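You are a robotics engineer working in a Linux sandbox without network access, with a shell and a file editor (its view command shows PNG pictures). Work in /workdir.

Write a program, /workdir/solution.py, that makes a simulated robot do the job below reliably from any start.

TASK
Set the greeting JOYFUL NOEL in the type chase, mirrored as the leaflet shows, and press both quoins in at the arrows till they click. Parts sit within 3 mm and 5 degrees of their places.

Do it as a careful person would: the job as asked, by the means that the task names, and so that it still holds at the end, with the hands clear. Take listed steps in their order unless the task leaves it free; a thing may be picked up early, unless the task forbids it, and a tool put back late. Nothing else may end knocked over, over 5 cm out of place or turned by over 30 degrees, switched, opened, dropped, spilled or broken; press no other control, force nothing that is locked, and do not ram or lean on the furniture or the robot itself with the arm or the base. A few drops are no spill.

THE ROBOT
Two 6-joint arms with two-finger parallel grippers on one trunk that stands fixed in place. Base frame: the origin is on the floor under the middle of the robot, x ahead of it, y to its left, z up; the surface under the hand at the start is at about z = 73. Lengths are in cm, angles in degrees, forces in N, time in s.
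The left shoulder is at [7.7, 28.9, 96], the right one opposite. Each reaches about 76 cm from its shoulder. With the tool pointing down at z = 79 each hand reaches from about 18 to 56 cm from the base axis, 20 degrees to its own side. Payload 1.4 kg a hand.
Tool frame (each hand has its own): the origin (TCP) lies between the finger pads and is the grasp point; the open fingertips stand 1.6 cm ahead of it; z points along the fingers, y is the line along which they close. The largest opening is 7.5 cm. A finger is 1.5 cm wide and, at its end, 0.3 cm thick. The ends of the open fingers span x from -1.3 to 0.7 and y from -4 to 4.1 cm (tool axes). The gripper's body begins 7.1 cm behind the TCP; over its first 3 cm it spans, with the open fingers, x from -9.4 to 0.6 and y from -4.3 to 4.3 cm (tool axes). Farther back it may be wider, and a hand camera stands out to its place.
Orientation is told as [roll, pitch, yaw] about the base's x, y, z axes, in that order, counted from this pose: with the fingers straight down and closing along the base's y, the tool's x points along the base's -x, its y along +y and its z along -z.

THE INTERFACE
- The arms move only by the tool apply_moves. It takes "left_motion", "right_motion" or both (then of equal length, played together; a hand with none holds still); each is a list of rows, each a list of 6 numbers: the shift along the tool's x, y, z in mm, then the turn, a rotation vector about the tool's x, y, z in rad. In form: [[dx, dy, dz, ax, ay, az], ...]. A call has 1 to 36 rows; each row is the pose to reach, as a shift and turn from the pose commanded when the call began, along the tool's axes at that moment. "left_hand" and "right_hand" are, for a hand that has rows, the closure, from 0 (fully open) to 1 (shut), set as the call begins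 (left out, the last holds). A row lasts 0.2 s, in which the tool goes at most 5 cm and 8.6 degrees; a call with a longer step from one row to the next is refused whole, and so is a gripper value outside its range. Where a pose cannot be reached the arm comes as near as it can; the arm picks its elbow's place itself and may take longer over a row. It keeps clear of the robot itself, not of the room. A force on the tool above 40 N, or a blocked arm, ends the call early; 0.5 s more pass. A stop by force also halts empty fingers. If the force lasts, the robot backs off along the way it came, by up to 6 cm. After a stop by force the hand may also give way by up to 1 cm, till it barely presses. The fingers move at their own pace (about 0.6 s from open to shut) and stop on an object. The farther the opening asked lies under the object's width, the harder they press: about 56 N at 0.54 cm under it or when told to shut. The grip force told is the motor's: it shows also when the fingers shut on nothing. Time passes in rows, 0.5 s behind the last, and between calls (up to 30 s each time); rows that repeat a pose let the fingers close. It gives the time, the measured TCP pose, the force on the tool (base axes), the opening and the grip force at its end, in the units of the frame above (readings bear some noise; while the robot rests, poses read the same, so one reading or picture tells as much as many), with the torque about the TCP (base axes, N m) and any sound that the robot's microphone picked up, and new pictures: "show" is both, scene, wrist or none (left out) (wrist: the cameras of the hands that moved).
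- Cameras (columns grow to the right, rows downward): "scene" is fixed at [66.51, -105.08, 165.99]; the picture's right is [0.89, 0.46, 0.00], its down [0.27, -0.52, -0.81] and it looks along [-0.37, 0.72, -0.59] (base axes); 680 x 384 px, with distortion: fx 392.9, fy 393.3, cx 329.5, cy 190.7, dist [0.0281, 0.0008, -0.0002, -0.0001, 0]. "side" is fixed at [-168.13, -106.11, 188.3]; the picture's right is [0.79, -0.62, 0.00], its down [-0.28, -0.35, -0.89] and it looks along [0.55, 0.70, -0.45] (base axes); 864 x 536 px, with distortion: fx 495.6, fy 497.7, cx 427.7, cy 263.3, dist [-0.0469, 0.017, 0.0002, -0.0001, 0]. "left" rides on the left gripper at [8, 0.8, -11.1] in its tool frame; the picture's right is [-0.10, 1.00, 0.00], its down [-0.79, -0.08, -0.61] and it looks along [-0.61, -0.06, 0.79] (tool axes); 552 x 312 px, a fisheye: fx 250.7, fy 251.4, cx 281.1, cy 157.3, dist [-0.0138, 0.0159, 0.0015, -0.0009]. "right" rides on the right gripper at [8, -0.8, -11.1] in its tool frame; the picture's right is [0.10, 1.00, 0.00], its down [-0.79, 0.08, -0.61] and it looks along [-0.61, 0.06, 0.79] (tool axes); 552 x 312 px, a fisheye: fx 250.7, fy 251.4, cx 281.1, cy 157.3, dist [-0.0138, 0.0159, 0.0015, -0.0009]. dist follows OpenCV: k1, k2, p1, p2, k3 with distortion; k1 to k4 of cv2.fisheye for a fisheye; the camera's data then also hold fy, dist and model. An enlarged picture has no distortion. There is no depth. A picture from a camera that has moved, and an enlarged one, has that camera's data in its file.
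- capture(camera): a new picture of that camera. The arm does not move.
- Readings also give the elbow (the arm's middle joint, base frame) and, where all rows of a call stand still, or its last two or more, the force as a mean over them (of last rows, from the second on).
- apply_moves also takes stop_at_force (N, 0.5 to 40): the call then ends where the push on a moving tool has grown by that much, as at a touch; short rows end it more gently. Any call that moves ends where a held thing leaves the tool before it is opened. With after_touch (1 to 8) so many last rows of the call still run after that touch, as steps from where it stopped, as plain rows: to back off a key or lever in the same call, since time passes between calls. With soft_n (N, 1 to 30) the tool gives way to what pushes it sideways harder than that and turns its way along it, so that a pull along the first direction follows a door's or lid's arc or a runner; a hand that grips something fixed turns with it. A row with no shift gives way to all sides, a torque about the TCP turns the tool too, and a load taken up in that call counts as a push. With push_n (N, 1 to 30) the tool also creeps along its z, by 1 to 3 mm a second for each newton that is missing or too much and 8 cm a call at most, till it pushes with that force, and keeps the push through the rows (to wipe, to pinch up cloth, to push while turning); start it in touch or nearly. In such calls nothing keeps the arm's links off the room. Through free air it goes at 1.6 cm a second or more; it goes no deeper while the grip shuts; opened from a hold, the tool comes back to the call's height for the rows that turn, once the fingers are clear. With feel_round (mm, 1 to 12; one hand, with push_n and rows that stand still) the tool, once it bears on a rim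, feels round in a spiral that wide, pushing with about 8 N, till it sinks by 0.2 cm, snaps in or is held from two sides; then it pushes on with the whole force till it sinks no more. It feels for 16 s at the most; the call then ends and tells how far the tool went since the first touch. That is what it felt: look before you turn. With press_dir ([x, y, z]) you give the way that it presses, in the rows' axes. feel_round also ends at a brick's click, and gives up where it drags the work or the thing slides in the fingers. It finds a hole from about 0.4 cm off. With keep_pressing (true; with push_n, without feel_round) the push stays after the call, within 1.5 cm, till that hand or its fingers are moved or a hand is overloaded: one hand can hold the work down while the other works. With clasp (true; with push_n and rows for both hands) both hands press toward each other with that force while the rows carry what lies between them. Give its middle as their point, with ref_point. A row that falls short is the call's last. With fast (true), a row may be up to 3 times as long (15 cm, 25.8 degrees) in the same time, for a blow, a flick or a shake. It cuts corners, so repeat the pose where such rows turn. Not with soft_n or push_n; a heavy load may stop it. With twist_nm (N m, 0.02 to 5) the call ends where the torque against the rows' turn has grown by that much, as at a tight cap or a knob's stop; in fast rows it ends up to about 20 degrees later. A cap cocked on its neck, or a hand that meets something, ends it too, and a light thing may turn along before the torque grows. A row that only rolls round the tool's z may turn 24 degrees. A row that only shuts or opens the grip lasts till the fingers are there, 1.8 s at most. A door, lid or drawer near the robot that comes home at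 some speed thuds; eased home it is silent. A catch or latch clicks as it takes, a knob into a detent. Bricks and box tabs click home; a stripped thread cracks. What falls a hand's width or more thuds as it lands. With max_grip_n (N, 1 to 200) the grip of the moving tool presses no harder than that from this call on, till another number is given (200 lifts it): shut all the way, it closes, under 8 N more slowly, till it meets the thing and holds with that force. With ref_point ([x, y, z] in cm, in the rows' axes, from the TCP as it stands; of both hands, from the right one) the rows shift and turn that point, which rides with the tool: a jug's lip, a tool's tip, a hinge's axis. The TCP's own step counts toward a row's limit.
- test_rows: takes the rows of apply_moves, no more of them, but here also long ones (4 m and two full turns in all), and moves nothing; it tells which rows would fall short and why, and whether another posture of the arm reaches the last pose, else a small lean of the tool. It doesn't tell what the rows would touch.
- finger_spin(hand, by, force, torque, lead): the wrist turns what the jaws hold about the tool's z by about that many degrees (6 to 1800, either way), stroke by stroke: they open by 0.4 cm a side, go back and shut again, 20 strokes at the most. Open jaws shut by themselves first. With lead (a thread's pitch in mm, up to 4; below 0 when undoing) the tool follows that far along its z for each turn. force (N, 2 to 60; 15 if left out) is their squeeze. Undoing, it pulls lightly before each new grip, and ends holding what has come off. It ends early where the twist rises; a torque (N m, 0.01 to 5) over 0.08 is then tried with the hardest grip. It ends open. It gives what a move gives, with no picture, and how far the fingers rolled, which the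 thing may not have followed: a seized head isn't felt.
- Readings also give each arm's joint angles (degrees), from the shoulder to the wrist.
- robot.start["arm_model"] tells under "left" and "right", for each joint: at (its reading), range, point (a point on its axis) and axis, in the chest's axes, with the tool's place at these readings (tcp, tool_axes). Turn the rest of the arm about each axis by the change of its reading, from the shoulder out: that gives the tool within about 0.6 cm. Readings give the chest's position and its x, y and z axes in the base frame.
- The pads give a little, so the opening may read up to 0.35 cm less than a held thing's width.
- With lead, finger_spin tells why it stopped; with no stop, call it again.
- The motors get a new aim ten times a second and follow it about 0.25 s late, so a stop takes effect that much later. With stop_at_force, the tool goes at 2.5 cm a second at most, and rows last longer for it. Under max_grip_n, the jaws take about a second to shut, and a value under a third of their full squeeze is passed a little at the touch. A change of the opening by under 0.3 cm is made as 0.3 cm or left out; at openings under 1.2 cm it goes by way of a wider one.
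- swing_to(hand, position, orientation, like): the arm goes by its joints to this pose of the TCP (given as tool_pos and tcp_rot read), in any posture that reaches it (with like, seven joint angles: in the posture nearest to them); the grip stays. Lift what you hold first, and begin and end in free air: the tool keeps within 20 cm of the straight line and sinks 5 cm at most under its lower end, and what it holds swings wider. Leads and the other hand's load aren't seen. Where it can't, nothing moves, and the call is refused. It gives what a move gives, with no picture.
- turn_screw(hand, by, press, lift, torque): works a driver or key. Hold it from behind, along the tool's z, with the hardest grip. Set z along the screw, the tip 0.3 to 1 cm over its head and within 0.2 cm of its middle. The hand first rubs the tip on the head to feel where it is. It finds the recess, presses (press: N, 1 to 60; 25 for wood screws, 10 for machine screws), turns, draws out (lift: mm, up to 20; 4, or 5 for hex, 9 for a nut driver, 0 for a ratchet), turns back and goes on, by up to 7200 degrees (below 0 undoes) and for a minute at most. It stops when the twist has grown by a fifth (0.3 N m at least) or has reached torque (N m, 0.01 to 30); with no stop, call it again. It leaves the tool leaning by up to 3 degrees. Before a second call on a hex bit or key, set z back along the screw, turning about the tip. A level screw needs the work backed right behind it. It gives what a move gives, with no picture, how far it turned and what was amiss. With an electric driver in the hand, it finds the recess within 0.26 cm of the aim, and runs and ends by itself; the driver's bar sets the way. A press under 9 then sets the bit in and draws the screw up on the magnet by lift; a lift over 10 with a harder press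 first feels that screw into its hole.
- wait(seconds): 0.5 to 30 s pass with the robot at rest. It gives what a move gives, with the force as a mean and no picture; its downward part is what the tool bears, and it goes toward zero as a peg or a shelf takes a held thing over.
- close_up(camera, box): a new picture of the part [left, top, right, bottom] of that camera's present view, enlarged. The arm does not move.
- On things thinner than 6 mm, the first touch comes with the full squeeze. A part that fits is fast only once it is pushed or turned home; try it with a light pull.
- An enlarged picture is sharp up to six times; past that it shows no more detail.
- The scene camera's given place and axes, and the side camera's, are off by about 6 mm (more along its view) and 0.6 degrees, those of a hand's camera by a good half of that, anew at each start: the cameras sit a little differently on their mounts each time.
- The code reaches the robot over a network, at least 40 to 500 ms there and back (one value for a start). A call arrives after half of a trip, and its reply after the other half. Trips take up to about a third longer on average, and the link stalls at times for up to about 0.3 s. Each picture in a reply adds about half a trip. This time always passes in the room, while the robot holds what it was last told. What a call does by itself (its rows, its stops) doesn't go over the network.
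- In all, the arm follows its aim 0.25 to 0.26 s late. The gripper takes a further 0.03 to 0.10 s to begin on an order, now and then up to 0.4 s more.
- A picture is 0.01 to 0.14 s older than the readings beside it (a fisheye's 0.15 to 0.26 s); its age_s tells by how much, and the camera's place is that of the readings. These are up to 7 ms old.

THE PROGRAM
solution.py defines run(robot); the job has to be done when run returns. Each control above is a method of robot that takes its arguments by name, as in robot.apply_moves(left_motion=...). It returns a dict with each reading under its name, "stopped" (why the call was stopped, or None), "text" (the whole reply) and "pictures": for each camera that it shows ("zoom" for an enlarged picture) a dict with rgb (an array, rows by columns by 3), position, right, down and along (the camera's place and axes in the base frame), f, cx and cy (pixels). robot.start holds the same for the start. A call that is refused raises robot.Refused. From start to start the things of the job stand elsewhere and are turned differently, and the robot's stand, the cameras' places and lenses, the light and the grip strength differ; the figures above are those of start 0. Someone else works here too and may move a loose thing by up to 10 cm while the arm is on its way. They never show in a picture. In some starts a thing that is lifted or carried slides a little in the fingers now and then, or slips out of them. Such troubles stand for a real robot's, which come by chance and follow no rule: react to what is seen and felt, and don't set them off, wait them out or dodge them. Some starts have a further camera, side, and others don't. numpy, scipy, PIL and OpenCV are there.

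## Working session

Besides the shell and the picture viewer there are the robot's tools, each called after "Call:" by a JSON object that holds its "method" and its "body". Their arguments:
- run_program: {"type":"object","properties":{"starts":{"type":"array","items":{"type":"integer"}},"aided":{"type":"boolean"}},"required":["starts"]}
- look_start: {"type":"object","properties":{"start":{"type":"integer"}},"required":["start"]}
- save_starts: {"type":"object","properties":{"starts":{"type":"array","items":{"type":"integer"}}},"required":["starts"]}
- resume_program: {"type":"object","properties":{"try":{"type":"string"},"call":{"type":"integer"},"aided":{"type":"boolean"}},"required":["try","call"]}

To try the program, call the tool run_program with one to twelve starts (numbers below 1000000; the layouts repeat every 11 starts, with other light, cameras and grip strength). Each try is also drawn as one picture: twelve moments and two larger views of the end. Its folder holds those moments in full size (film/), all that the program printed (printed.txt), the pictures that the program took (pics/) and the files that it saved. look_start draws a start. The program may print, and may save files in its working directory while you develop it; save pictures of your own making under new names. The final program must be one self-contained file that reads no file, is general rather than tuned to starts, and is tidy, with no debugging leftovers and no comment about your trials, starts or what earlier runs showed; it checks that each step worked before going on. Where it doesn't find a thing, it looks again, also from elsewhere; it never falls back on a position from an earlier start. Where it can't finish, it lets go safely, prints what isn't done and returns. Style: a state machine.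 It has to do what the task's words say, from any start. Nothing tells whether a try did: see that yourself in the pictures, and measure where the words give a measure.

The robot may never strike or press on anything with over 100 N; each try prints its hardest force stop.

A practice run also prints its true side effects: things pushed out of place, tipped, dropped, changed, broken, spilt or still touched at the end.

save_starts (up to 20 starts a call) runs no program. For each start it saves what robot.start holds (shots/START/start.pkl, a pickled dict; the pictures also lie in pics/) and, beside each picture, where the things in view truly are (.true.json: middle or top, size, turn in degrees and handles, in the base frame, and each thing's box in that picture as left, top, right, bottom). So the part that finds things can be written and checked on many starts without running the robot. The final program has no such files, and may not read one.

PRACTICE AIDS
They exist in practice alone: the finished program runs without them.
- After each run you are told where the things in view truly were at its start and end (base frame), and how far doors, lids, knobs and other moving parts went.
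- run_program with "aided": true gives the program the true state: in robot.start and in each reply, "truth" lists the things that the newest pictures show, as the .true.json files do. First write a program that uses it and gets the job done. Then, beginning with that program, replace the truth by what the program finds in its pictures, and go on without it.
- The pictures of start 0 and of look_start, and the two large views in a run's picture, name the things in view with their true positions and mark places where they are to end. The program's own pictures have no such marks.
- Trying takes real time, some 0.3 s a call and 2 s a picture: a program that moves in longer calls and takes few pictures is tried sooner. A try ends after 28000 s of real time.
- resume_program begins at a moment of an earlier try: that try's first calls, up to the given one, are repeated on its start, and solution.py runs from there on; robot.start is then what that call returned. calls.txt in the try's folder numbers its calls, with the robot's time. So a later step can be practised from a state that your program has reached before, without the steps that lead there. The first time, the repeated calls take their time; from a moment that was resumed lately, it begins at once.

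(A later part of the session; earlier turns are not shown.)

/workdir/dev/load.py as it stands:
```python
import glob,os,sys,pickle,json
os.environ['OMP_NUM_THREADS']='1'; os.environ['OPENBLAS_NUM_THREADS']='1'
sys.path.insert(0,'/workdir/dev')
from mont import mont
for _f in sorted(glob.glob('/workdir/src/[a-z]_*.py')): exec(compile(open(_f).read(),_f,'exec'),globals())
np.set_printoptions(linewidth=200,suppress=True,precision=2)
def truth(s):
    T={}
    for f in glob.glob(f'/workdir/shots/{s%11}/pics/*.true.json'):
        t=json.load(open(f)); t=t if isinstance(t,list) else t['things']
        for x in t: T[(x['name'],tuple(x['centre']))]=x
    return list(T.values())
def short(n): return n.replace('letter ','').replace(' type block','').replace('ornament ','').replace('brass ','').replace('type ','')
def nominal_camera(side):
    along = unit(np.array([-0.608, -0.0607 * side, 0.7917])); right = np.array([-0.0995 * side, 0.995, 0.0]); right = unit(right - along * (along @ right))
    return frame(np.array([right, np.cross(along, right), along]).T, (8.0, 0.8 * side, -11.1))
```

```bash
cd /workdir; cat src/c_vision.py; cat src/hooks.py
```

```text
# -------------------------------------------------------------------------------------- vision

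INK_LEVEL, BRASS_LEVEL, GOOD_FIT = 0.17, 0.42, 0.45
LEVEL_DOUBT, LOOSE_DOUBT = (2, 2, 0.1, 0.01, 0.01, 0.3), (2, 2, 0.3, 0.2, 0.2, 0.3)
HELD_DOUBT = (0.1, 0.02, 0.1, 0.005, 0.05, 0.005)
Body = namedtuple("Body", "solid pose")
Marks = namedtuple("Marks", "points pixels normals inked outline in_view")
Fit = namedtuple("Fit", "shape pose score information in_view")


def hand_bodies(opening):
    """The gripper's solids in the TCP's frame."""
    return [Body(PALM, np.eye(4))] + [Body(solid, shift(0, side * opening / 2, 0))
                                      for side in (1, -1) for solid in FINGER_SOLIDS[side]]


def moved(T, bodies):
    return [Body(body.solid, T @ body.pose) for body in bodies]


class View:
    """An enlarged picture of a hand camera, with the camera's pose and the hand in its frame."""

    def __init__(self, picture, eye, hand):
        self.eye, self.hand = eye, hand
        self.focal, self.centre = picture["f"], np.array([picture["cx"], picture["cy"]])
        self.colour = cv2.GaussianBlur(picture["rgb"].astype(np.float32), (0, 0), 1.0)
        self.size = np.array(self.colour.shape[1::-1])
        red, green, blue = cv2.split(self.colour)
        self.grey = (red + green + blue) / 3
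        self.ink = (red - 2 * green + blue) / (self.grey + 10)
        self.brass = np.log((green + 4) ** 2 / ((blue + 4) * (red + 4)))

    def pixels(self, points):
        seen = (points - self.eye[:3, 3]) @ self.eye[:3, :3]
        return seen[..., :2] / np.maximum(seen[..., 2:], 1e-3) * self.focal + self.centre

    def point_at(self, pixels, height):
        """Where the rays through the pixels come down to that height."""
        flat = (np.asarray(pixels, float) - self.centre) / self.focal
        ray = flat @ self.eye[:3, :2].T + self.eye[:3, 2]
        reach = (height - self.eye[Z, 3]) / np.minimum(ray[..., Z], -0.05)
        return self.eye[:3, 3] + ray * np.expand_dims(reach, -1)

    def inside(self, pixels, border=4):
        return ((pixels > border) & (pixels < self.size - 1 - border)).all(-1)

    def shows(self, points, bodies=()):
        """Which of the points are in the picture and behind neither the hand nor these bodies."""
        shown = self.inside(self.pixels(points))
        for grow, group in ((0.15, moved(self.eye, self.hand)), (-0.02, bodies)):
            for solid, pose in group:
                local = inv(pose)
                shown[shown] = ~solid.hides(carry(local, self.eye[:3, 3]),
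                                            carry(local, points[shown]), grow)
        return shown


def sample(channel, pixels):
    where = np.asarray(pixels, np.float32)
    values = cv2.remap(channel, where.reshape(-1, where.shape[-2], 2), None, cv2.INTER_LINEAR,
                       borderMode=cv2.BORDER_REPLICATE)
    return values.reshape(where.shape[:-1] + channel.shape[2:])


def edge_marks(view, shape, pose, bodies, spacing=5):
    """Evenly spaced points on the shape's edges that should show, with their outward normals."""
    a, b, face, other_face = np.moveaxis(shape.edges, 1, 0)
    to_eye = carry(inv(pose), view.eye[:3, 3]) - (a + b) / 2
    front, other_front = (to_eye * face).sum(1) > 0, (to_eye * other_face).sum(1) > 0
    length = np.linalg.norm(np.cross(b - a, to_eye), axis=1) / (to_eye ** 2).sum(1) * view.focal
    count = np.where(np.where(shape.inked, front, front | other_front),
                     np.minimum(length / spacing + 0.6, 200), 0).astype(int)
    edge = np.repeat(np.arange(len(count)), count)
    along = (np.arange(len(edge)) - np.repeat(np.cumsum(count) - count, count) + 0.5) / count[edge]
    points = a[edge] + (b - a)[edge] * along[:, None]
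    own = [Body(solid, pose) for solid in shape.solids] if len(shape.solids) > 1 else []
    shown = view.shows(carry(pose, points), own + list(bodies))
    edge, points = edge[shown], points[shown]
    pixels = view.pixels(carry(pose, points))
    tangent = unit(view.pixels(carry(pose, points + 0.01 * unit(b - a)[edge])) - pixels)
    normals = tangent[:, ::-1] * (-1, 1)
    outward = view.pixels(carry(pose, points + 0.01 * unit(face + other_face)[edge])) - pixels
    normals *= np.where((normals * outward).sum(1) < 0, -1, 1)[:, None]
    return Marks(points, pixels, normals, shape.inked[edge], (front != other_front)[edge],
                 shown.sum() / max(len(shown), 1))


def find_edges(view, marks, radius, dark):
    """The offsets and contrasts of the three clearest edges across each mark."""
    steps = np.arange(-radius - 1, radius + 2.0)
    across = marks.pixels[:, None] + marks.normals[:, None] * steps[:, None]
    tangent = (marks.normals[:, ::-1] * (1, -1))[:, None]
    profile = sum(sample(view.colour, across + k * tangent) for k in (-1.5, 0, 1.5)) / 3
    change = (profile[:, 2:] - profile[:, :-2]) / 2
    slope = np.linalg.norm(change, axis=2)
    slope[marks.inked] = np.maximum(change[marks.inked] @ (-1, 2, -1), 0)
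    if dark:
        slope[change.sum(2) < 0] = 0
    peaks = np.zeros_like(slope)
    middle = slope[:, 1:-1]
    peaks[:, 1:-1] = middle * ((middle >= slope[:, :-2]) & (middle > slope[:, 2:]))
    best = np.clip(np.argsort(-peaks, axis=1)[:, :3], 1, slope.shape[1] - 2)
    before, peak, after = (np.take_along_axis(slope, best + k, 1) for k in (-1, 0, 1))
    fraction = np.clip((before - after) / (2 * (before - 2 * peak + after) - 1e-9), -0.5, 0.5)
    contrast = np.take_along_axis(peaks / (profile[:, 1:-1].mean(2) + 20), best, 1)
    return steps[1:-1][best] + fraction, contrast


def edge_jacobian(view, pose, marks):
    """How far each mark moves along its normal for a step of the shape in its own frame."""
    T = inv(view.eye) @ pose
    seen = carry(T, marks.points)
    depth = seen[:, 2:]
    inward = -(marks.normals * seen[:, :2] / depth).sum(1)
    gradient = (np.c_[marks.normals, inward] * view.focal / depth) @ T[:3, :3]
    return np.c_[gradient, np.cross(marks.points, gradient)]


def fit_pose(view, shape, guess, radii, bodies=(), doubt=(2, 2, 2, 0.4, 0.4, 0.4), dark=False):
    """Draws a shape onto the picture's edges, looking less far from it at each pass. The doubt
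    is how far the guess may be off, along and about the work frame's axes."""
    axes = adjoint(frame(guess[:3, :3]))
    prior, pose = axes.T @ stiffness_of(doubt) @ axes, guess
    for radius in radii:
        marks = edge_marks(view, shape, pose, bodies)
        if len(marks.points) < 12:
            return Fit(shape, pose, 0.0, np.zeros((6, 6)), 0.0)
        offsets, contrast = find_edges(view, marks, radius, dark)
        clear = np.minimum(contrast, 0.3 if dark else 0.06) * (contrast > 0.01)
        for k in range(4):
            gone = ((view.pixels(carry(pose, marks.points)) - marks.pixels) * marks.normals).sum(1)
            misses = offsets - gone[:, None]
            nearness = 1 / (1 + (misses / max(radius / 1.5 / (1 + k), 0.8)) ** 2)
            pick = (np.arange(len(misses)), (clear * nearness ** (0.25 if dark else 1)).argmax(1))
            weight = np.minimum(clear[pick] / 0.04, 1) * nearness[pick] ** 2
            weight *= np.where(marks.outline, 1, 0.5)
            J = edge_jacobian(view, pose, marks)
            information = J.T @ (J * weight[:, None])
            pull = J.T @ (weight * misses[pick]) - prior @ to_step(inv(guess) @ pose)
            pose = pose @ from_step(np.linalg.solve(information + prior, pull))
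    matched = (np.abs(misses[pick]) < 1) & (clear[pick] > 0)
    score = np.prod([matched[kind].mean() for kind in (marks.inked, ~marks.inked) if kind.any()])
    return Fit(shape, pose, score, information, marks.in_view)


def faces(view, pose):
    """Whether a part's printing face is turned to the camera."""
    return (unit(view.eye[:3, 3] - pose[..., :3, 3]) * pose[..., :3, Z]).sum(-1) > 0.27


def exposure(view, shape, pose, bodies):
    """The share of a part's ink, or of its brass, that should show."""
    if shape.printed and not faces(view, pose):
        return 0.0
    return view.shows(carry(pose, shape.ink_spots if shape.printed else shape.corners), bodies).mean()


def colour_match(view, shape, pose, bodies):
    """How well ink or brass lies where the shape has it and only there, from 0 to 1. Of a block
    that is seen from behind, it is how well its outline parts two colours."""
    if shape.printed and not faces(view, pose):
        marks = edge_marks(view, shape, pose, bodies)
        if marks.outline.sum() < 8:
            return 0.0
        within, without = [sample(view.colour, (marks.pixels + k * marks.normals)[marks.outline]) + 10
                           for k in (-3, 3)]
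        return (np.linalg.norm(np.log(within / without), axis=1) > 0.12).mean()
    if shape.printed:
        channel, level = view.ink, INK_LEVEL
        spots = [carry(pose, s) for s in (shape.ink_spots, shape.bare_spots)]
        within, without = [view.pixels(s[view.shows(s, bodies)]) for s in spots]
    else:
        channel, level = view.brass, BRASS_LEVEL
        marks = edge_marks(view, shape, pose, bodies)
        within, without = [(marks.pixels + k * marks.normals)[marks.outline] for k in (-3, 3)]
    if min(len(within), len(without)) < 8:
        return 0.0
    within, without = sample(channel, within), sample(channel, without)
    level = np.clip((np.median(within) + np.median(without)) / 2, 0.3 * level, level)
    return max((within > level).mean() - (without > level).mean(), 0)


def scale_at(view, pose):
    """Pixels to the centimetre."""
    return view.focal / np.linalg.norm(pose[:3, 3] - view.eye[:3, 3])


def search_radii(view, pose, reach):
    radius = reach * scale_at(view, pose)
    return np.geomspace(max(radius, 4), 3, 3 if radius < 8 else 5).round().astype(int)


def fit_part(view, shape, guess, bodies=(), reach=0.4, doubt=LOOSE_DOUBT):
    """Fits a part that is within about that reach of the guess, and scores edges and colour."""
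    fit = fit_pose(view, shape, guess, search_radii(view, guess, reach), bodies, doubt)
    return fit._replace(score=fit.score * colour_match(view, shape, fit.pose, bodies))


def track(view, shape, guess, bodies=(), doubt=LOOSE_DOUBT):
    """Fits a part that is within about a centimetre of the guess."""
    best = fit_part(view, shape, guess, bodies, 0.3, doubt)
    for offset in grid((0, -0.6, 0.6), (0, -0.6, 0.6), (0,)):
        if best.score < 0.7:
            start = view.eye @ shift(offset) @ inv(view.eye) @ guess
            fit = fit_part(view, shape, start, bodies, 0.6, doubt)
            best = max(best, fit, key=lambda f: f.score)
    return best


def held_evidence(view, shape, pose):
    """Centimetres of edge that the picture shows where the pose has them, less those that it
    lacks and those that it shows across the part's plain faces."""
    marks, scale = edge_marks(view, shape, pose, ()), scale_at(view, pose)
    if len(marks.points) < 12:
        return -np.inf
    tolerance = max(1, 0.035 * scale)
    offsets, contrast = find_edges(view, marks._replace(inked=marks.inked & False), int(3 * tolerance), False)
    support = (np.minimum(contrast / 0.025, 1) / (1 + (offsets / tolerance) ** 4)).max(1)
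    worth = np.where(marks.inked, 0.6 * (support - 0.4), np.where(marks.outline, support - 0.5, support - 0.3))
    plain, solid = np.zeros(view.grey.shape, np.uint8), shape.solids[0]
    eye = carry(inv(pose), view.eye[:3, 3])
    for normal, offset in zip(solid.normals, solid.offsets):
        if normal @ eye > offset and not (shape.printed and normal[Z] > 0.9):
            face = carry(pose, solid.corners[np.abs(solid.corners @ normal - offset) < 1e-3])
            corners = cv2.convexHull(np.int32(view.pixels(face).round()))
            cv2.fillConvexPoly(plain, corners, 1)
            cv2.polylines(plain, [corners], True, 0, int(5 * tolerance))
    stray = np.argwhere(view.edges * plain)[:, ::-1]
    rays = np.c_[(stray - view.centre) / view.focal, np.ones(len(stray))] * view.focal / scale
    return (5 * worth.sum() - view.shows(carry(view.eye, 1.1 * rays)).sum()) / scale


def fit_held(view, shape, seat):
    """Fits the part between the fingers, where it may have slid or swung from its seat. The
    view's eye and the poses are in the TCP's frame."""
    def attempt(guess):
        fit = fit_pose(view, shape, guess, search_radii(view, guess, 0.25), (), HELD_DOUBT)
        length, angle = distance(seat, fit.pose)
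        return fit._replace(score=held_evidence(view, shape, fit.pose) - 2 * min(length / 0.5 + angle / 0.2, 1.5))

    smooth = cv2.GaussianBlur(15 * np.sqrt(view.colour + 20), (0, 0), 1.5)
    view.edges = cv2.Canny(np.uint8(smooth), 10, 18, L2gradient=True) > 0
    steps = grid((0, -0.5, 0.5), (0, -0.5, 0.5), np.array((0, -1, 1, -2, 2)) * 0.4 / shape.half[Y])
    best = max((attempt(shift(x, 0, z) @ turn(Y, swing) @ seat) for x, z, swing in steps), key=lambda fit: fit.score)
    ray = unit(best.pose[:3, 3] - view.eye[:3, 3])
    return max((attempt(shift(k * ray) @ best.pose) for k in (0, -0.2, 0.2, -0.45, 0.45)), key=lambda fit: fit.score)


def ground_height(points):
    over_slab = (np.abs(points[..., :2] - SLAB.middle[:2]) < SLAB.half[:2]).all(-1)
    return np.where(over_slab, 0.0, TABLE_TOP)


def lowest_point(shape, poses):
    return carry(poses, shape.corners)[..., Z].min(-1)


def attitudes(rests, yaw_step=10):
    """A thing on each of these faces in every direction, level or leaning."""
    leans = [np.eye(4)] + [turn(Z, a) @ turn(X, 21 * DEG) @ turn(Z, -a)
                           for a in np.arange(0, 360, 60) * DEG]
    yaws = turn(Z, np.arange(0, 360, yaw_step) * DEG)
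    return np.concatenate([lean @ yaws @ rest for lean in leans for rest in rests])


UPRIGHT, ON_SIDES, ON_ENDS = np.eye(4), turn(Y, [90 * DEG, -90 * DEG]), turn(X, [90 * DEG, -90 * DEG])
BLOCK_ATTITUDES = attitudes([UPRIGHT, *ON_SIDES, *ON_ENDS])
QUOIN_ATTITUDES = attitudes([UPRIGHT, ON_SIDES[0], ON_ENDS[0], turn(Y, np.pi)])


def seated(view, shape, poses, anchor, pixel):
    """The attitudes, each set on the ground with the shape's anchor point on the pixel's ray."""
    ground = np.where(lean_of(poses) < DEG, ground_height(view.point_at(pixel, 1.2)), TABLE_TOP)
    arm = carry(poses, anchor)
    height = ground - lowest_point(shape, poses) + arm[:, Z]
    return shift(view.point_at(pixel, height) - arm) @ poses


def distinct_best(poses, scores, count):
    """The best poses, leaving out those that are turned nearly like a better one."""
    chosen, scores = [], scores.copy()
    while len(chosen) < count and scores.max(initial=-np.inf) > -np.inf:
        chosen.append(poses[scores.argmax()])
        alike = (poses[:, :3, :3] * chosen[-1][:3, :3]).sum((1, 2)) > 1 + 2 * np.cos(25 * DEG)
        scores[alike] = -np.inf
    return chosen


def lean_of(pose):
    """How far a thing is from lying level on one of its faces."""
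    return np.arccos(np.clip(np.abs(pose[..., Z, :3]).max(-1), 0, 1))


def shortlist(poses, scores, count):
< truncated lines 297-324 >
... == "star" else 360) * DEG]


def rule_guesses(view, blob):
    points = view.point_at(blob, 2.0)[:, :2]
    points -= points.mean(0)
    way = np.linalg.eigh(points.T @ points)[1][:, 1]
    if np.ptp(points @ way) < 6:
        return []
    yaws = np.arctan2(-way[X], way[Y]) + np.array([-1.5, 0, 1.5]) * DEG
    yaw, slope, roll = grid(yaws, np.array([0, -5, 5]) * DEG, np.array([0, -25, 25, -90, 90]) * DEG).T
    choice = turn(Z, yaw) @ turn(X, slope) @ turn(Y, roll)
    poses = np.concatenate([seated(view, RULE, choice, RULE.ink_middle + (0, y, 0), blob.mean(0))
                            for y in np.arange(-6, 6.1, 0.25)])
    poses = poses[faces(view, poses)]
    return [(RULE, pose) for pose in shortlist(poses, ink_scores(view, RULE, poses, 1), 2)
            ] if len(poses) else []


def quoin_guesses(view, blob):
    """Poses in which the quoin's outline would reach as far to every side as the patch does."""
    angles = np.arange(0, 360, 15) * DEG
    ways = np.array([np.cos(angles), np.sin(angles)])
    poses = seated(view, QUOIN, QUOIN_ATTITUDES, np.zeros(3), blob.mean(0))
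    misfit = (view.pixels(carry(poses, QUOIN.corners)) @ ways).max(1) - (blob @ ways).max(0)
    offset = misfit @ ways.T * 2 / len(angles)
    scores = -6 * np.abs(misfit - offset @ ways).mean(1) / np.sqrt(len(blob))
    middles = view.point_at(view.pixels(poses[:, :3, 3]) - offset, poses[:, Z, 3])
    poses = frame(poses[:, :3, :3], middles)
    return [(QUOIN, pose) for pose in shortlist(poses, scores, 7) if scores.max() > -0.6]


def blobs(view, mask, least):
    """Each patch of the mask on the bench that has at least that many square cm: where it lies,
    its pixels, and whether all of it shows."""
    count, labels, stats, middles = cv2.connectedComponentsWithStats(np.uint8(mask))
    for label in np.flatnonzero(stats[1:, cv2.CC_STAT_AREA] > 60) + 1:
        point = view.point_at(middles[label], 2.0)
        scale = view.focal / np.linalg.norm(point - view.eye[:3, 3])
        on_bench = (np.abs(point - TABLE.middle) < TABLE.half)[:2].all()
        if on_bench and scale > 8 and least < stats[label, cv2.CC_STAT_AREA] / scale ** 2 < 60:
            pixels = np.argwhere(labels == label)[:, ::-1].astype(float)
            rim = cv2.convexHull(np.float32(pixels))[:, 0]
            rim = view.point_at(rim + 3 * unit(rim - middles[label]), 2.0)
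            if view.shows(point[None], [Body(LEAFLET, LEAFLET_POSE)])[0]:
                yield point, pixels, view.shows(rim).all()


def credit(fit):
    """A fit's score, where a level part is believed sooner than a leaning one."""
    return fit.score * (1 if lean_of(fit.pose) < 6 * DEG else 0.93)


def best_fit(view, guesses, bodies=()):
    """The best of the guesses' fits; a middling one is tried again tilted to every side."""
    fits = [fit_part(view, shape, pose, bodies, doubt=LEVEL_DOUBT if lean_of(pose) < DEG else LOOSE_DOUBT)
            for shape, pose in guesses]
    leaders = {fit.shape: fit for fit in sorted(fits, key=credit)}
    for fit in leaders.values():
        fits.append(fit_part(view, fit.shape, fit.pose, bodies, 0.25))
    if 0.12 < max(fit.score for fit in fits) < 0.8:
        for fit in leaders.values():
            pivot = shift(fit.shape.ink_middle if fit.shape.printed else np.zeros(3))
            tilts = [turn(axis, angle * DEG) for axis in (X, Y) for angle in (-24, -12, 12, 24)]
            fits += [fit_part(view, fit.shape, fit.pose @ pivot @ tilt @ inv(pivot), bodies, 0.3)
                     for tilt in tilts[4 * (fit.shape is RULE):]]
    return max(fits, key=credit)


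def find_parts(view, wanted=lambda point: True):
    """The best fit for every patch of ink or brass that lies at a wanted place."""
    choices = [rule_guesses(view, blob) or whole and letter_guesses(view, blob)
               for point, blob, whole in blobs(view, view.ink > INK_LEVEL, 0.5) if wanted(point)]
    choices += [whole and quoin_guesses(view, blob)
                for point, blob, whole in blobs(view, view.brass > BRASS_LEVEL, 2.5) if wanted(point)]
    fits = [best_fit(view, guesses) for guesses in choices if guesses]
    return [fit for fit in fits if fit.score > GOOD_FIT and exposure(view, fit.shape, fit.pose, ()) > 0]


def fit_chase(view, guess, bodies=(), radii=(9, 6, 4, 3)):
    return fit_pose(view, CHASE, guess, radii, bodies, doubt=(3, 3, 3, 0.2, 0.2, 0.2))


def catch_chase(view, guess, bodies=(), spread=6 * DEG):
    """Fits the chase in a view whose camera may be turned by the spread from where it is thought."""
    marks = edge_marks(view, CHASE_BLOCK, guess, bodies, spacing=10)
    if marks.outline.sum() < 20:
        return Fit(CHASE, guess, 0.0, np.zeros((6, 6)), 0.0)
    points, normals = carry(guess, marks.points[marks.outline]), marks.normals[marks.outline]
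    angles = np.linspace(-spread, spread, 19)
    turns = view.eye @ frame(Rotation.from_rotvec(grid(angles, angles, angles[::3])).as_matrix())
    turns = turns @ inv(view.eye)
    pixels = view.pixels(carry(turns, points))
    light = cv2.GaussianBlur(np.log(view.grey + 8), (0, 0), 2)
    step = sample(light, pixels + 7 * normals) - sample(light, pixels - 7 * normals)
    guess = turns[np.clip(step, -0.3, 0.8).sum(1).argmax()] @ guess
    rough = fit_pose(view, CHASE_BLOCK, guess, (18, 12, 8, 5), bodies, (1, 1, 1, 0.05, 0.05, 0.05), True)
    return max((fit_chase(view, pose, bodies) for pose in (rough.pose, guess)), key=lambda f: f.score)


def arrows_show(view, chase):
    middles = carry(chase, np.c_[np.mean(ARROWS, axis=1), [CHASE_TOP] * 2])
    beside = carry(chase, np.c_[np.mean(ARROWS, axis=1) * (0.5, 1), [CHASE_TOP] * 2])
    blue = view.colour[..., 2] + 4
    warmth = np.log((view.colour[..., 0] + 4) / blue)
    return (sample(warmth, view.pixels(middles)) - sample(warmth, view.pixels(beside))).max() > 0.4


def search_chase(view):
    """Looks for a dark frame of the chase's size anywhere on the bench; None if there is none."""
    cell, light = 0.5, np.log(view.grey + 8)
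    xs, ys = np.arange(-40, 30, cell), np.arange(-50, 50, cell)
    plane = np.stack(np.meshgrid(xs, ys, [CHASE_TOP / 2], indexing="ij"), -1)[:, :, 0]
    shown = view.shows(plane.reshape(-1, 3)).reshape(plane.shape[:2])
    if not shown.any():
        return None
    plan = sample(light, view.pixels(plane))
    plan = np.float32(np.clip(plan - np.median(plan[shown]), -0.8, 0.1) + 0.35) * shown
    inner, outer = [cv2.boxFilter(plan, -1, tuple(np.int32(2 * half[::-1] / cell) | 1), normalize=False)
                    for half in (CHASE_HALF, CHASE_HALF + 2.5)]
    likeness, fits = outer - 2 * inner, []
    for _ in range(3):
        i, j = np.unravel_index(likeness.argmax(), likeness.shape)
        likeness[np.hypot(*np.moveaxis(plane[..., :2] - (xs[i], ys[j]), -1, 0)) < 5] = -np.inf
        fits += [catch_chase(view, shift(xs[i], ys[j], 0) @ turn(Z, yaw * DEG)) for yaw in (0, -10, 10)]
    best = max(fits, key=lambda fit: fit.score * min(fit.in_view, 0.5))
    return best if best.score > 0.55 and arrows_show(view, best.pose) else None


def fingertip(view, tip, root):
    """The pixel at which the dark finger that runs from root to about tip ends."""
    (u, v), root = tip.astype(int), tuple(root.clip(0, view.size - 1).astype(int)[::-1])
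    behind = np.quantile(view.grey[max(v - 90, 0):max(v - 55, 1), max(u - 50, 0):u + 50], 0.1)
    labels = cv2.connectedComponents(np.uint8(view.grey < (behind + view.grey[root]) / 2))[1]
    finger = np.argwhere(labels == labels[root])[:, ::-1]
    top = finger[np.abs(finger[:, 0] - u) < 80, 1].min(initial=v + 90)
    end = finger[(np.abs(finger[:, 0] - u) < 80) & (finger[:, 1] <= top + 3), 0]
    return (end.mean() if len(end) else 0.0), top - 0.5


def locate_camera(view, opening):
    """The camera's true pose on the hand, from a view whose eye is in the TCP's frame; None
    where the fingertips don't show clearly."""
    tips = np.array([(FINGER_BACK, side * (opening / 2 + 0.18), TIP[Z]) for side in (1, -1)])
    roots = tips + [(0, 0.3, -3.5), (0, -0.3, -3.5)] - (0.6, 0, 0)
    found = [fingertip(view, *pixels) for pixels in zip(view.pixels(tips), view.pixels(roots))]
    doubt, step = np.r_[[0.5] * 3, [0.4 * DEG] * 3], np.zeros(6)

    def misses(step):
        return (view.pixels(carry(view.eye @ inv(view.eye @ from_step(step)), tips)) - found).ravel()

    for _ in range(3):
        J = np.array([(misses(step + 1e-4 * e) - misses(step)) / 1e-4 for e in np.eye(6)]).T
        step -= np.linalg.solve(J.T @ J + stiffness_of(doubt), J.T @ misses(step) + step / doubt ** 2)
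    plausible = np.abs(misses(step)).max() < 2 and np.abs(step / doubt).max() < 3.5
    return view.eye @ from_step(step) if plausible else None


# ---- development hooks
import pickle, time, traceback
np.set_printoptions(linewidth=200, suppress=True, precision=2)
LOG = []
MMD = np.array([10, 10, 10, 57.3, 57.3, 57.3])
JOB = None
def trace(*a):
    with open('trace.txt', 'a') as f: print(*a, file=f)
def _wrap(cls, name, after):
    f = getattr(cls, name)
    def g(self, *a, **k):
        r = f(self, *a, **k); after(self, r, *a, **k); return r
    setattr(cls, name, g)
def describe(shape, pose):
    return '%s(%.2f,%.2f,%.2f|%.0f t%.0f)' % (shape.name, *pose[:3, 3], np.arctan2(-pose[0, 1], pose[1, 1]) / DEG, np.arccos(np.clip(pose[2, 2], -1, 1)) / DEG)
def att(T):
    return '(%.1f,%.1f,%.1f y%.0f p%.0f r%.0f)' % (*carry(T, TIP), np.degrees(np.arctan2(-T[0, 1], T[1, 1])), np.degrees(np.arctan2(-T[2, 0], -T[2, 2])), np.degrees(np.arcsin(T[2, 1])))
def world_step(A, B):
    return np.r_[B[:3, 3] - A[:3, 3], Rotation.from_matrix(B[:3, :3] @ A[:3, :3].T).as_rotvec()] * MMD
NP = [0]
def _pic(arm, pic, box):
    NP[0] += 1
    ok, jpg = cv2.imencode('.png', pic['rgb'])
    LOG.append(dict(kind='pic', n=NP[0], arm=arm.name, q=arm.q.copy(), png=jpg, pic={k: v for k, v in pic.items() if k != 'rgb'}, opening=arm.opening, eye=arm.tcp @ arm.mount, mount=arm.mount, t=arm.reply['time'], fits=[],
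                    parts=[(p.shape.name, p.pose, p.certainty, p.slot is not None) for p in JOB.bench.parts]))
_wrap(Arm, 'picture', _pic)
def lastpic(): return next(e for e in LOG[::-1] if e['kind'] == 'pic')
_send0 = Arm.send
REASON = ['']
_anchor0 = Arm.anchor
def _anchor(arm, *a):
    REASON[0] = ' | '.join(l[:200] for l in arm.reply.get('text', '').splitlines() if not l.startswith(('left_', 'right_', 'chest', 'time'))); _anchor0(arm, *a)
Arm.anchor = _anchor
def _send(arm, aims, opening=None, **k):
    try: _send0(arm, aims, opening, **k)
    except Interrupted as e:
        trace('   INTERRUPTED', e, 'open', arm.opening, att(arm.tcp), (arm.q / DEG).round(), REASON[0]); raise
    finally:
        LOG.append(dict(kind='move', arm=arm.name, q=arm.q.copy(), aims=np.array(aims), t=arm.reply['time'], state=STATE[0], tcp=arm.tcp, opening=arm.opening, text=arm.reply['text'], force=arm.reply[arm.name + '_force']))
    snd = [l for l in arm.reply['text'].splitlines() if 'heard' in l]
    if snd: trace('   SOUND', snd)
    if STATE[0] in VERBOSE: trace('     move t%.1f n%d' % (arm.reply['time'], len(aims)), att(arm.tcp), 'z%.2f' % carry(arm.tcp, TIP)[2], 'w%.2f' % arm.opening, 'F', arm.reply[arm.name + '_force'], 'lag', (arm.aim - arm.q) / DEG)
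Arm.send = _send
VERBOSE = ()
_settle0 = Arm.settle
def _settle(arm, goal, tol=0.25, opening=None):
    n = len(LOG); _settle0(arm, goal, tol, opening)
    if STATE[0] == 'insert' or len(LOG) - n > 2: trace('   settle', len(LOG) - n, world_step(goal, arm.tcp), 'droop', arm.droop / DEG)
Arm.settle = _settle
def _slide(arm, r, *poses, **k):
    if STATE[0] in ('insert', 'put_down') and k.get('pace', 1) < 1: trace('   slide', world_step(poses[-1], arm.tcp), 'part z %.2f' % (arm.tcp @ inv(JOB.hold))[2, 3])
_wrap(Arm, 'slide', _slide)
def _grip(arm, r, opening): trace('   grip %.2f -> %.2f' % (opening, arm.opening), arm.reply[arm.name + '_grip_force'])
_wrap(Arm, 'grip', _grip)
_learn = Arm.learn
def learn(arm, view, chase):
    before = to_step(chase.pose); eye = inv(chase.pose) @ view.eye; lastpic()['fits'].append(('chase', inv(view.eye) @ chase.pose, chase.score)); _learn(arm, view, chase)
    if STATE[0] not in ('get_ready', 'survey', 'search'): trace('   learn #%d' % NP[0], arm.name[0], 's%.2f v%.2f' % (chase.score, chase.in_view), before * MMD, '->', to_step(view.eye @ inv(eye)) * MMD)
Arm.learn = learn
_track = track
def track(view, shape, guess, *a, **k):
    import sys
    fit = _track(view, shape, guess, *a, **k)
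    if sys._getframe(1).f_code.co_name != 'update':
        lastpic()['fits'].append((shape.name, inv(view.eye) @ fit.pose, fit.score)); lastpic()['guess'] = inv(view.eye) @ guess
        trace('   track #%d' % NP[0], shape.name, 's%.2f v%.2f' % (fit.score, fit.in_view), world_step(guess, fit.pose))
    return fit
_fit_held = fit_held
def fit_held(view, shape, seat):
    fit = _fit_held(view, shape, seat)
    lastpic()['fits'].append((shape.name, inv(view.eye) @ fit.pose, fit.score)); lastpic()['guess'] = inv(view.eye) @ seat
    trace('   held #%d' % NP[0], shape.name, 's%.1f' % fit.score, world_step(seat, fit.pose))
    return fit
def _check(job, pose): trace('   CHECK', job.part.shape.name, world_step(job.slot.pose, pose)[:5], 'lean %.1f' % (lean_of(pose) / DEG))
Job.note_check = _check
STATE = ['']
def _run(job):
    global JOB
    JOB, state = job, job.get_ready
    t0 = time.time()
    try:
        while state:
            n = STATE[0] = state.__name__
            extra = ''
            if n == 'take': extra = '%s %s %.1f %s open %.1f' % (describe(job.part.shape, job.part.pose), job.pick.arm.name, job.pick.cost, att(job.part.pose @ job.pick.grip), job.pick.opening) + ' SKEW' * int(distance(job.pick.grip, job.pick.hold)[1] > .01)
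            if n in ('insert', 'put_down'): extra = '%s %s cost %.1f' % (describe(job.part.shape, job.drop.pose), att(job.drop.pose @ job.hold), job.drop.cost)
            if n in ('inspect', 'lost'): extra = describe(job.part.shape, job.part.pose) + ' %.2f' % job.part.certainty
            if n == 'search': extra = str([s.name for s in job.bench.missing()])
            if n == 'choose' and job.slot is None: extra = ' '.join(describe(p.shape, p.pose) + '%.2f' % p.certainty for p in job.bench.parts)
            if n != 'choose' or extra: trace(n.upper(), 't%.0f #%d' % (max(a.reply['time'] for a in job.arms), NP[0]), extra)
            try: state = state()
            except Interrupted as e: state = job.recover; trace('   interrupted:', e)
    except Exception:
        trace(traceback.format_exc()); print(traceback.format_exc())
    trace('END real %.0f s, %d pictures, %d moves' % (time.time() - t0, NP[0], len(LOG) - NP[0]))
    pickle.dump(dict(log=LOG, arms={a.name: dict(base=a.model.base, errors=a.model.errors, mount=a.mount, read_mount=a.read_mount, sights=[tuple(s) for s in a.model.sights]) for a in job.arms},
                     parts=[(p.shape.name, p.pose, p.certainty) for p in job.bench.parts]), open('log.pkl', 'wb'))
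Job.run = _run
```

```bash
cd /workdir; cat dev/r1.py; cat dev/lib.py | head -60; ls runs | tail -12
```

```text
exec(open('/workdir/dev/lib.py').read())
runs=sorted(sum([glob.glob(f'runs/{a}*') for a in sys.argv[1:]],[])); ims=[[],[],[]]
for c,r in enumerate(runs):
    D=logof(r); S=[[],[],[]]
    for name,col in (('left',(255,0,0)),('right',(0,0,255))):
        a=D['arms'][name]; m=ArmModel(a['base']); m.errors=a['errors']; R=[]
        for q,tcp,W in a['sights']:
            d=to_step(m.pose(q)@inv(tcp)); s=np.sqrt(np.diag(np.linalg.inv(W)))
            ax_y=turn(Z,q[0])[:3,:3]; w=d[3:]@ax_y
            R.append([*(q/DEG),*(w/DEG),s[3:].max()/DEG,*d[:3]*10])
        R=np.array(R); R=R[R[:,9]<.45]
        S[0].append((180-R[:,1:4].sum(1),R[:,7],col)); S[1].append((R[:,4],R[:,6],col)); S[2].append((R[:,5],R[:,8],col))
    for k,l in enumerate(('pitch','roll/q5','yaw/q6')): ims[k].append(scatter(S[k],r[14:]+' '+l,[(-40,70),(-70,70),(-110,110)][k],(-2,2)))
save(sum(ims,[]),len(runs))
exec(open('/workdir/dev/load.py').read())
import time

def cam(p): return frame(Rotation.from_matrix(np.array([p['right'],p['down'],p['along']]).T).as_matrix(),p['position'])
def draw(v,fits,k=1.8):
    im=np.clip(v.colour*k,0,255).astype(np.uint8)
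    for f in fits:
        for u in edge_marks(v,f.shape,f.pose,(),3).pixels: im[int(round(u[1])),int(round(u[0]))]=(0,255,0)
        u=v.pixels(f.pose[:3,3]); cv2.putText(im,'%s %.2f'%(f.shape.name,f.score),(int(u[0]),int(u[1])),0,.5,(255,255,0),1)
    return im
YC={0:-7,1:-2,2:-2,3:3,4:-2,5:-7,6:3,7:8,8:8,9:-2,10:-7}
def views(run):
    D=pickle.load(open(run+'/log.pkl','rb')); M={}
    for n,a in D['arms'].items():
        m=ArmModel(a['base']); m.errors=a['errors']; M[n]=(m,a['mount'])
    return [View(e['pic'],M[e['arm']][0].pose(e['q'])@M[e['arm']][1],moved(inv(M[e['arm']][1]),hand_bodies(e['opening']))) for e in D['log'] if e['kind']=='pic' and e['pic']['f']<500],M,D
def rundir(s): return f'runs/012_start{s}' if s!=2 else 'runs/011_start2'
def truths(s,yc=None): return [(short(t['name']).upper(),np.array(t['centre'])-[54.7,YC[s%11] if yc is None else yc,73.9],t['yaw'],t['tilt']) for t in truth(s) if 'chase' not in t['name']]
def judge(shape,pose,T):
    c=carry(pose,shape.hull.middle); t=min(T,key=lambda t:np.linalg.norm(t[1]-c)); e=c-t[1]
    tilt=np.degrees(np.arccos(np.clip(pose[2,2],-1,1))); yaw=np.degrees(np.arctan2(pose[1,0],pose[0,0]))
    if shape is RULE: yaw-=90
    per=180 if shape.two_way else 360; dy=(yaw-t[2]+per/2)%per-per/2 if t[3]<45 else 0
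    return t,e,dy,tilt-t[3],shape.name.upper()==t[0] and np.linalg.norm(e)<1.5 and abs(dy)<12 and abs(tilt-t[3])<15
SH={'rule':RULE,'quoin':QUOIN,'chase':CHASE,**LETTERS}
def logof(run):
    if not os.path.isdir(run): run=sorted(glob.glob(f'/workdir/runs/{run}*'))[-1]
    return pickle.load(open(run+'/log.pkl','rb'))
def viewof(e):
    return View(dict(e['pic'],rgb=cv2.imdecode(e['png'],1)),e['eye'],moved(inv(e['mount']),hand_bodies(e['opening'])))
def pics(D): return {e['n']:e for e in D['log'] if e['kind']=='pic'}
def save(ims,cols=3,name='/workdir/dev/m.png'):
    h=max(i.shape[0] for i in ims); w=max(i.shape[1] for i in ims); cols=min(cols,len(ims)); rows=-(-len(ims)//cols); M=np.zeros((rows*h,cols*w,3),np.uint8)
    for k,i in enumerate(ims): M[k//cols*h:k//cols*h+i.shape[0],k%cols*w:k%cols*w+i.shape[1]]=i
    if os.path.exists(name): os.remove(name)
    cv2.imwrite(name,M[...,::-1])
def scatter(sets,title,xl,yl,size=(330,230)):
    im=np.full((size[1],size[0],3),255,np.uint8); f=lambda x,y:(int((x-xl[0])/(xl[1]-xl[0])*size[0]),int((yl[1]-np.clip(y,*yl))/(yl[1]-yl[0])*(size[1]-1)))
    for y in np.linspace(*yl,5): cv2.line(im,f(xl[0],y),f(xl[1],y),(200,200,200))
    cv2.line(im,f(0,yl[0]),f(0,yl[1]),(200,200,200)); cv2.rectangle(im,(0,0),size,(0,0,0))
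    for xs,ys,col in sets:
        for x,y in zip(xs,ys): cv2.circle(im,f(x,y),3,col,-1)
    cv2.putText(im,title+' x%s y%s'%(xl,yl),(3,12),0,.38,(0,0,0)); return im
019_start0
020_start0
021_start0
022_start0
023_start0
023_start5
024_start0
024_start5
025_start12
025_start13
025_start14
025_start15
```

```bash
cd /workdir; sed -i 's/R=R\[R\[:,9\]<.45\]/print(r,name,np.round(np.quantile(R[:,9],[.1,.5,.9]),2))/' dev/r1.py; python dev/r1.py 025
```

```text
runs/025_start12 left [0.47 0.93 2.78]
runs/025_start12 right [0.65 1.11 2.35]
runs/025_start13 left [0.58 1.4  3.21]
runs/025_start13 right [0.65 1.23 2.74]
runs/025_start14 left [0.67 0.98 2.03]
runs/025_start14 right [0.66 1.05 1.97]
runs/025_start15 left [0.68 1.29 2.49]
runs/025_start15 right [0.65 1.14 2.34]
```

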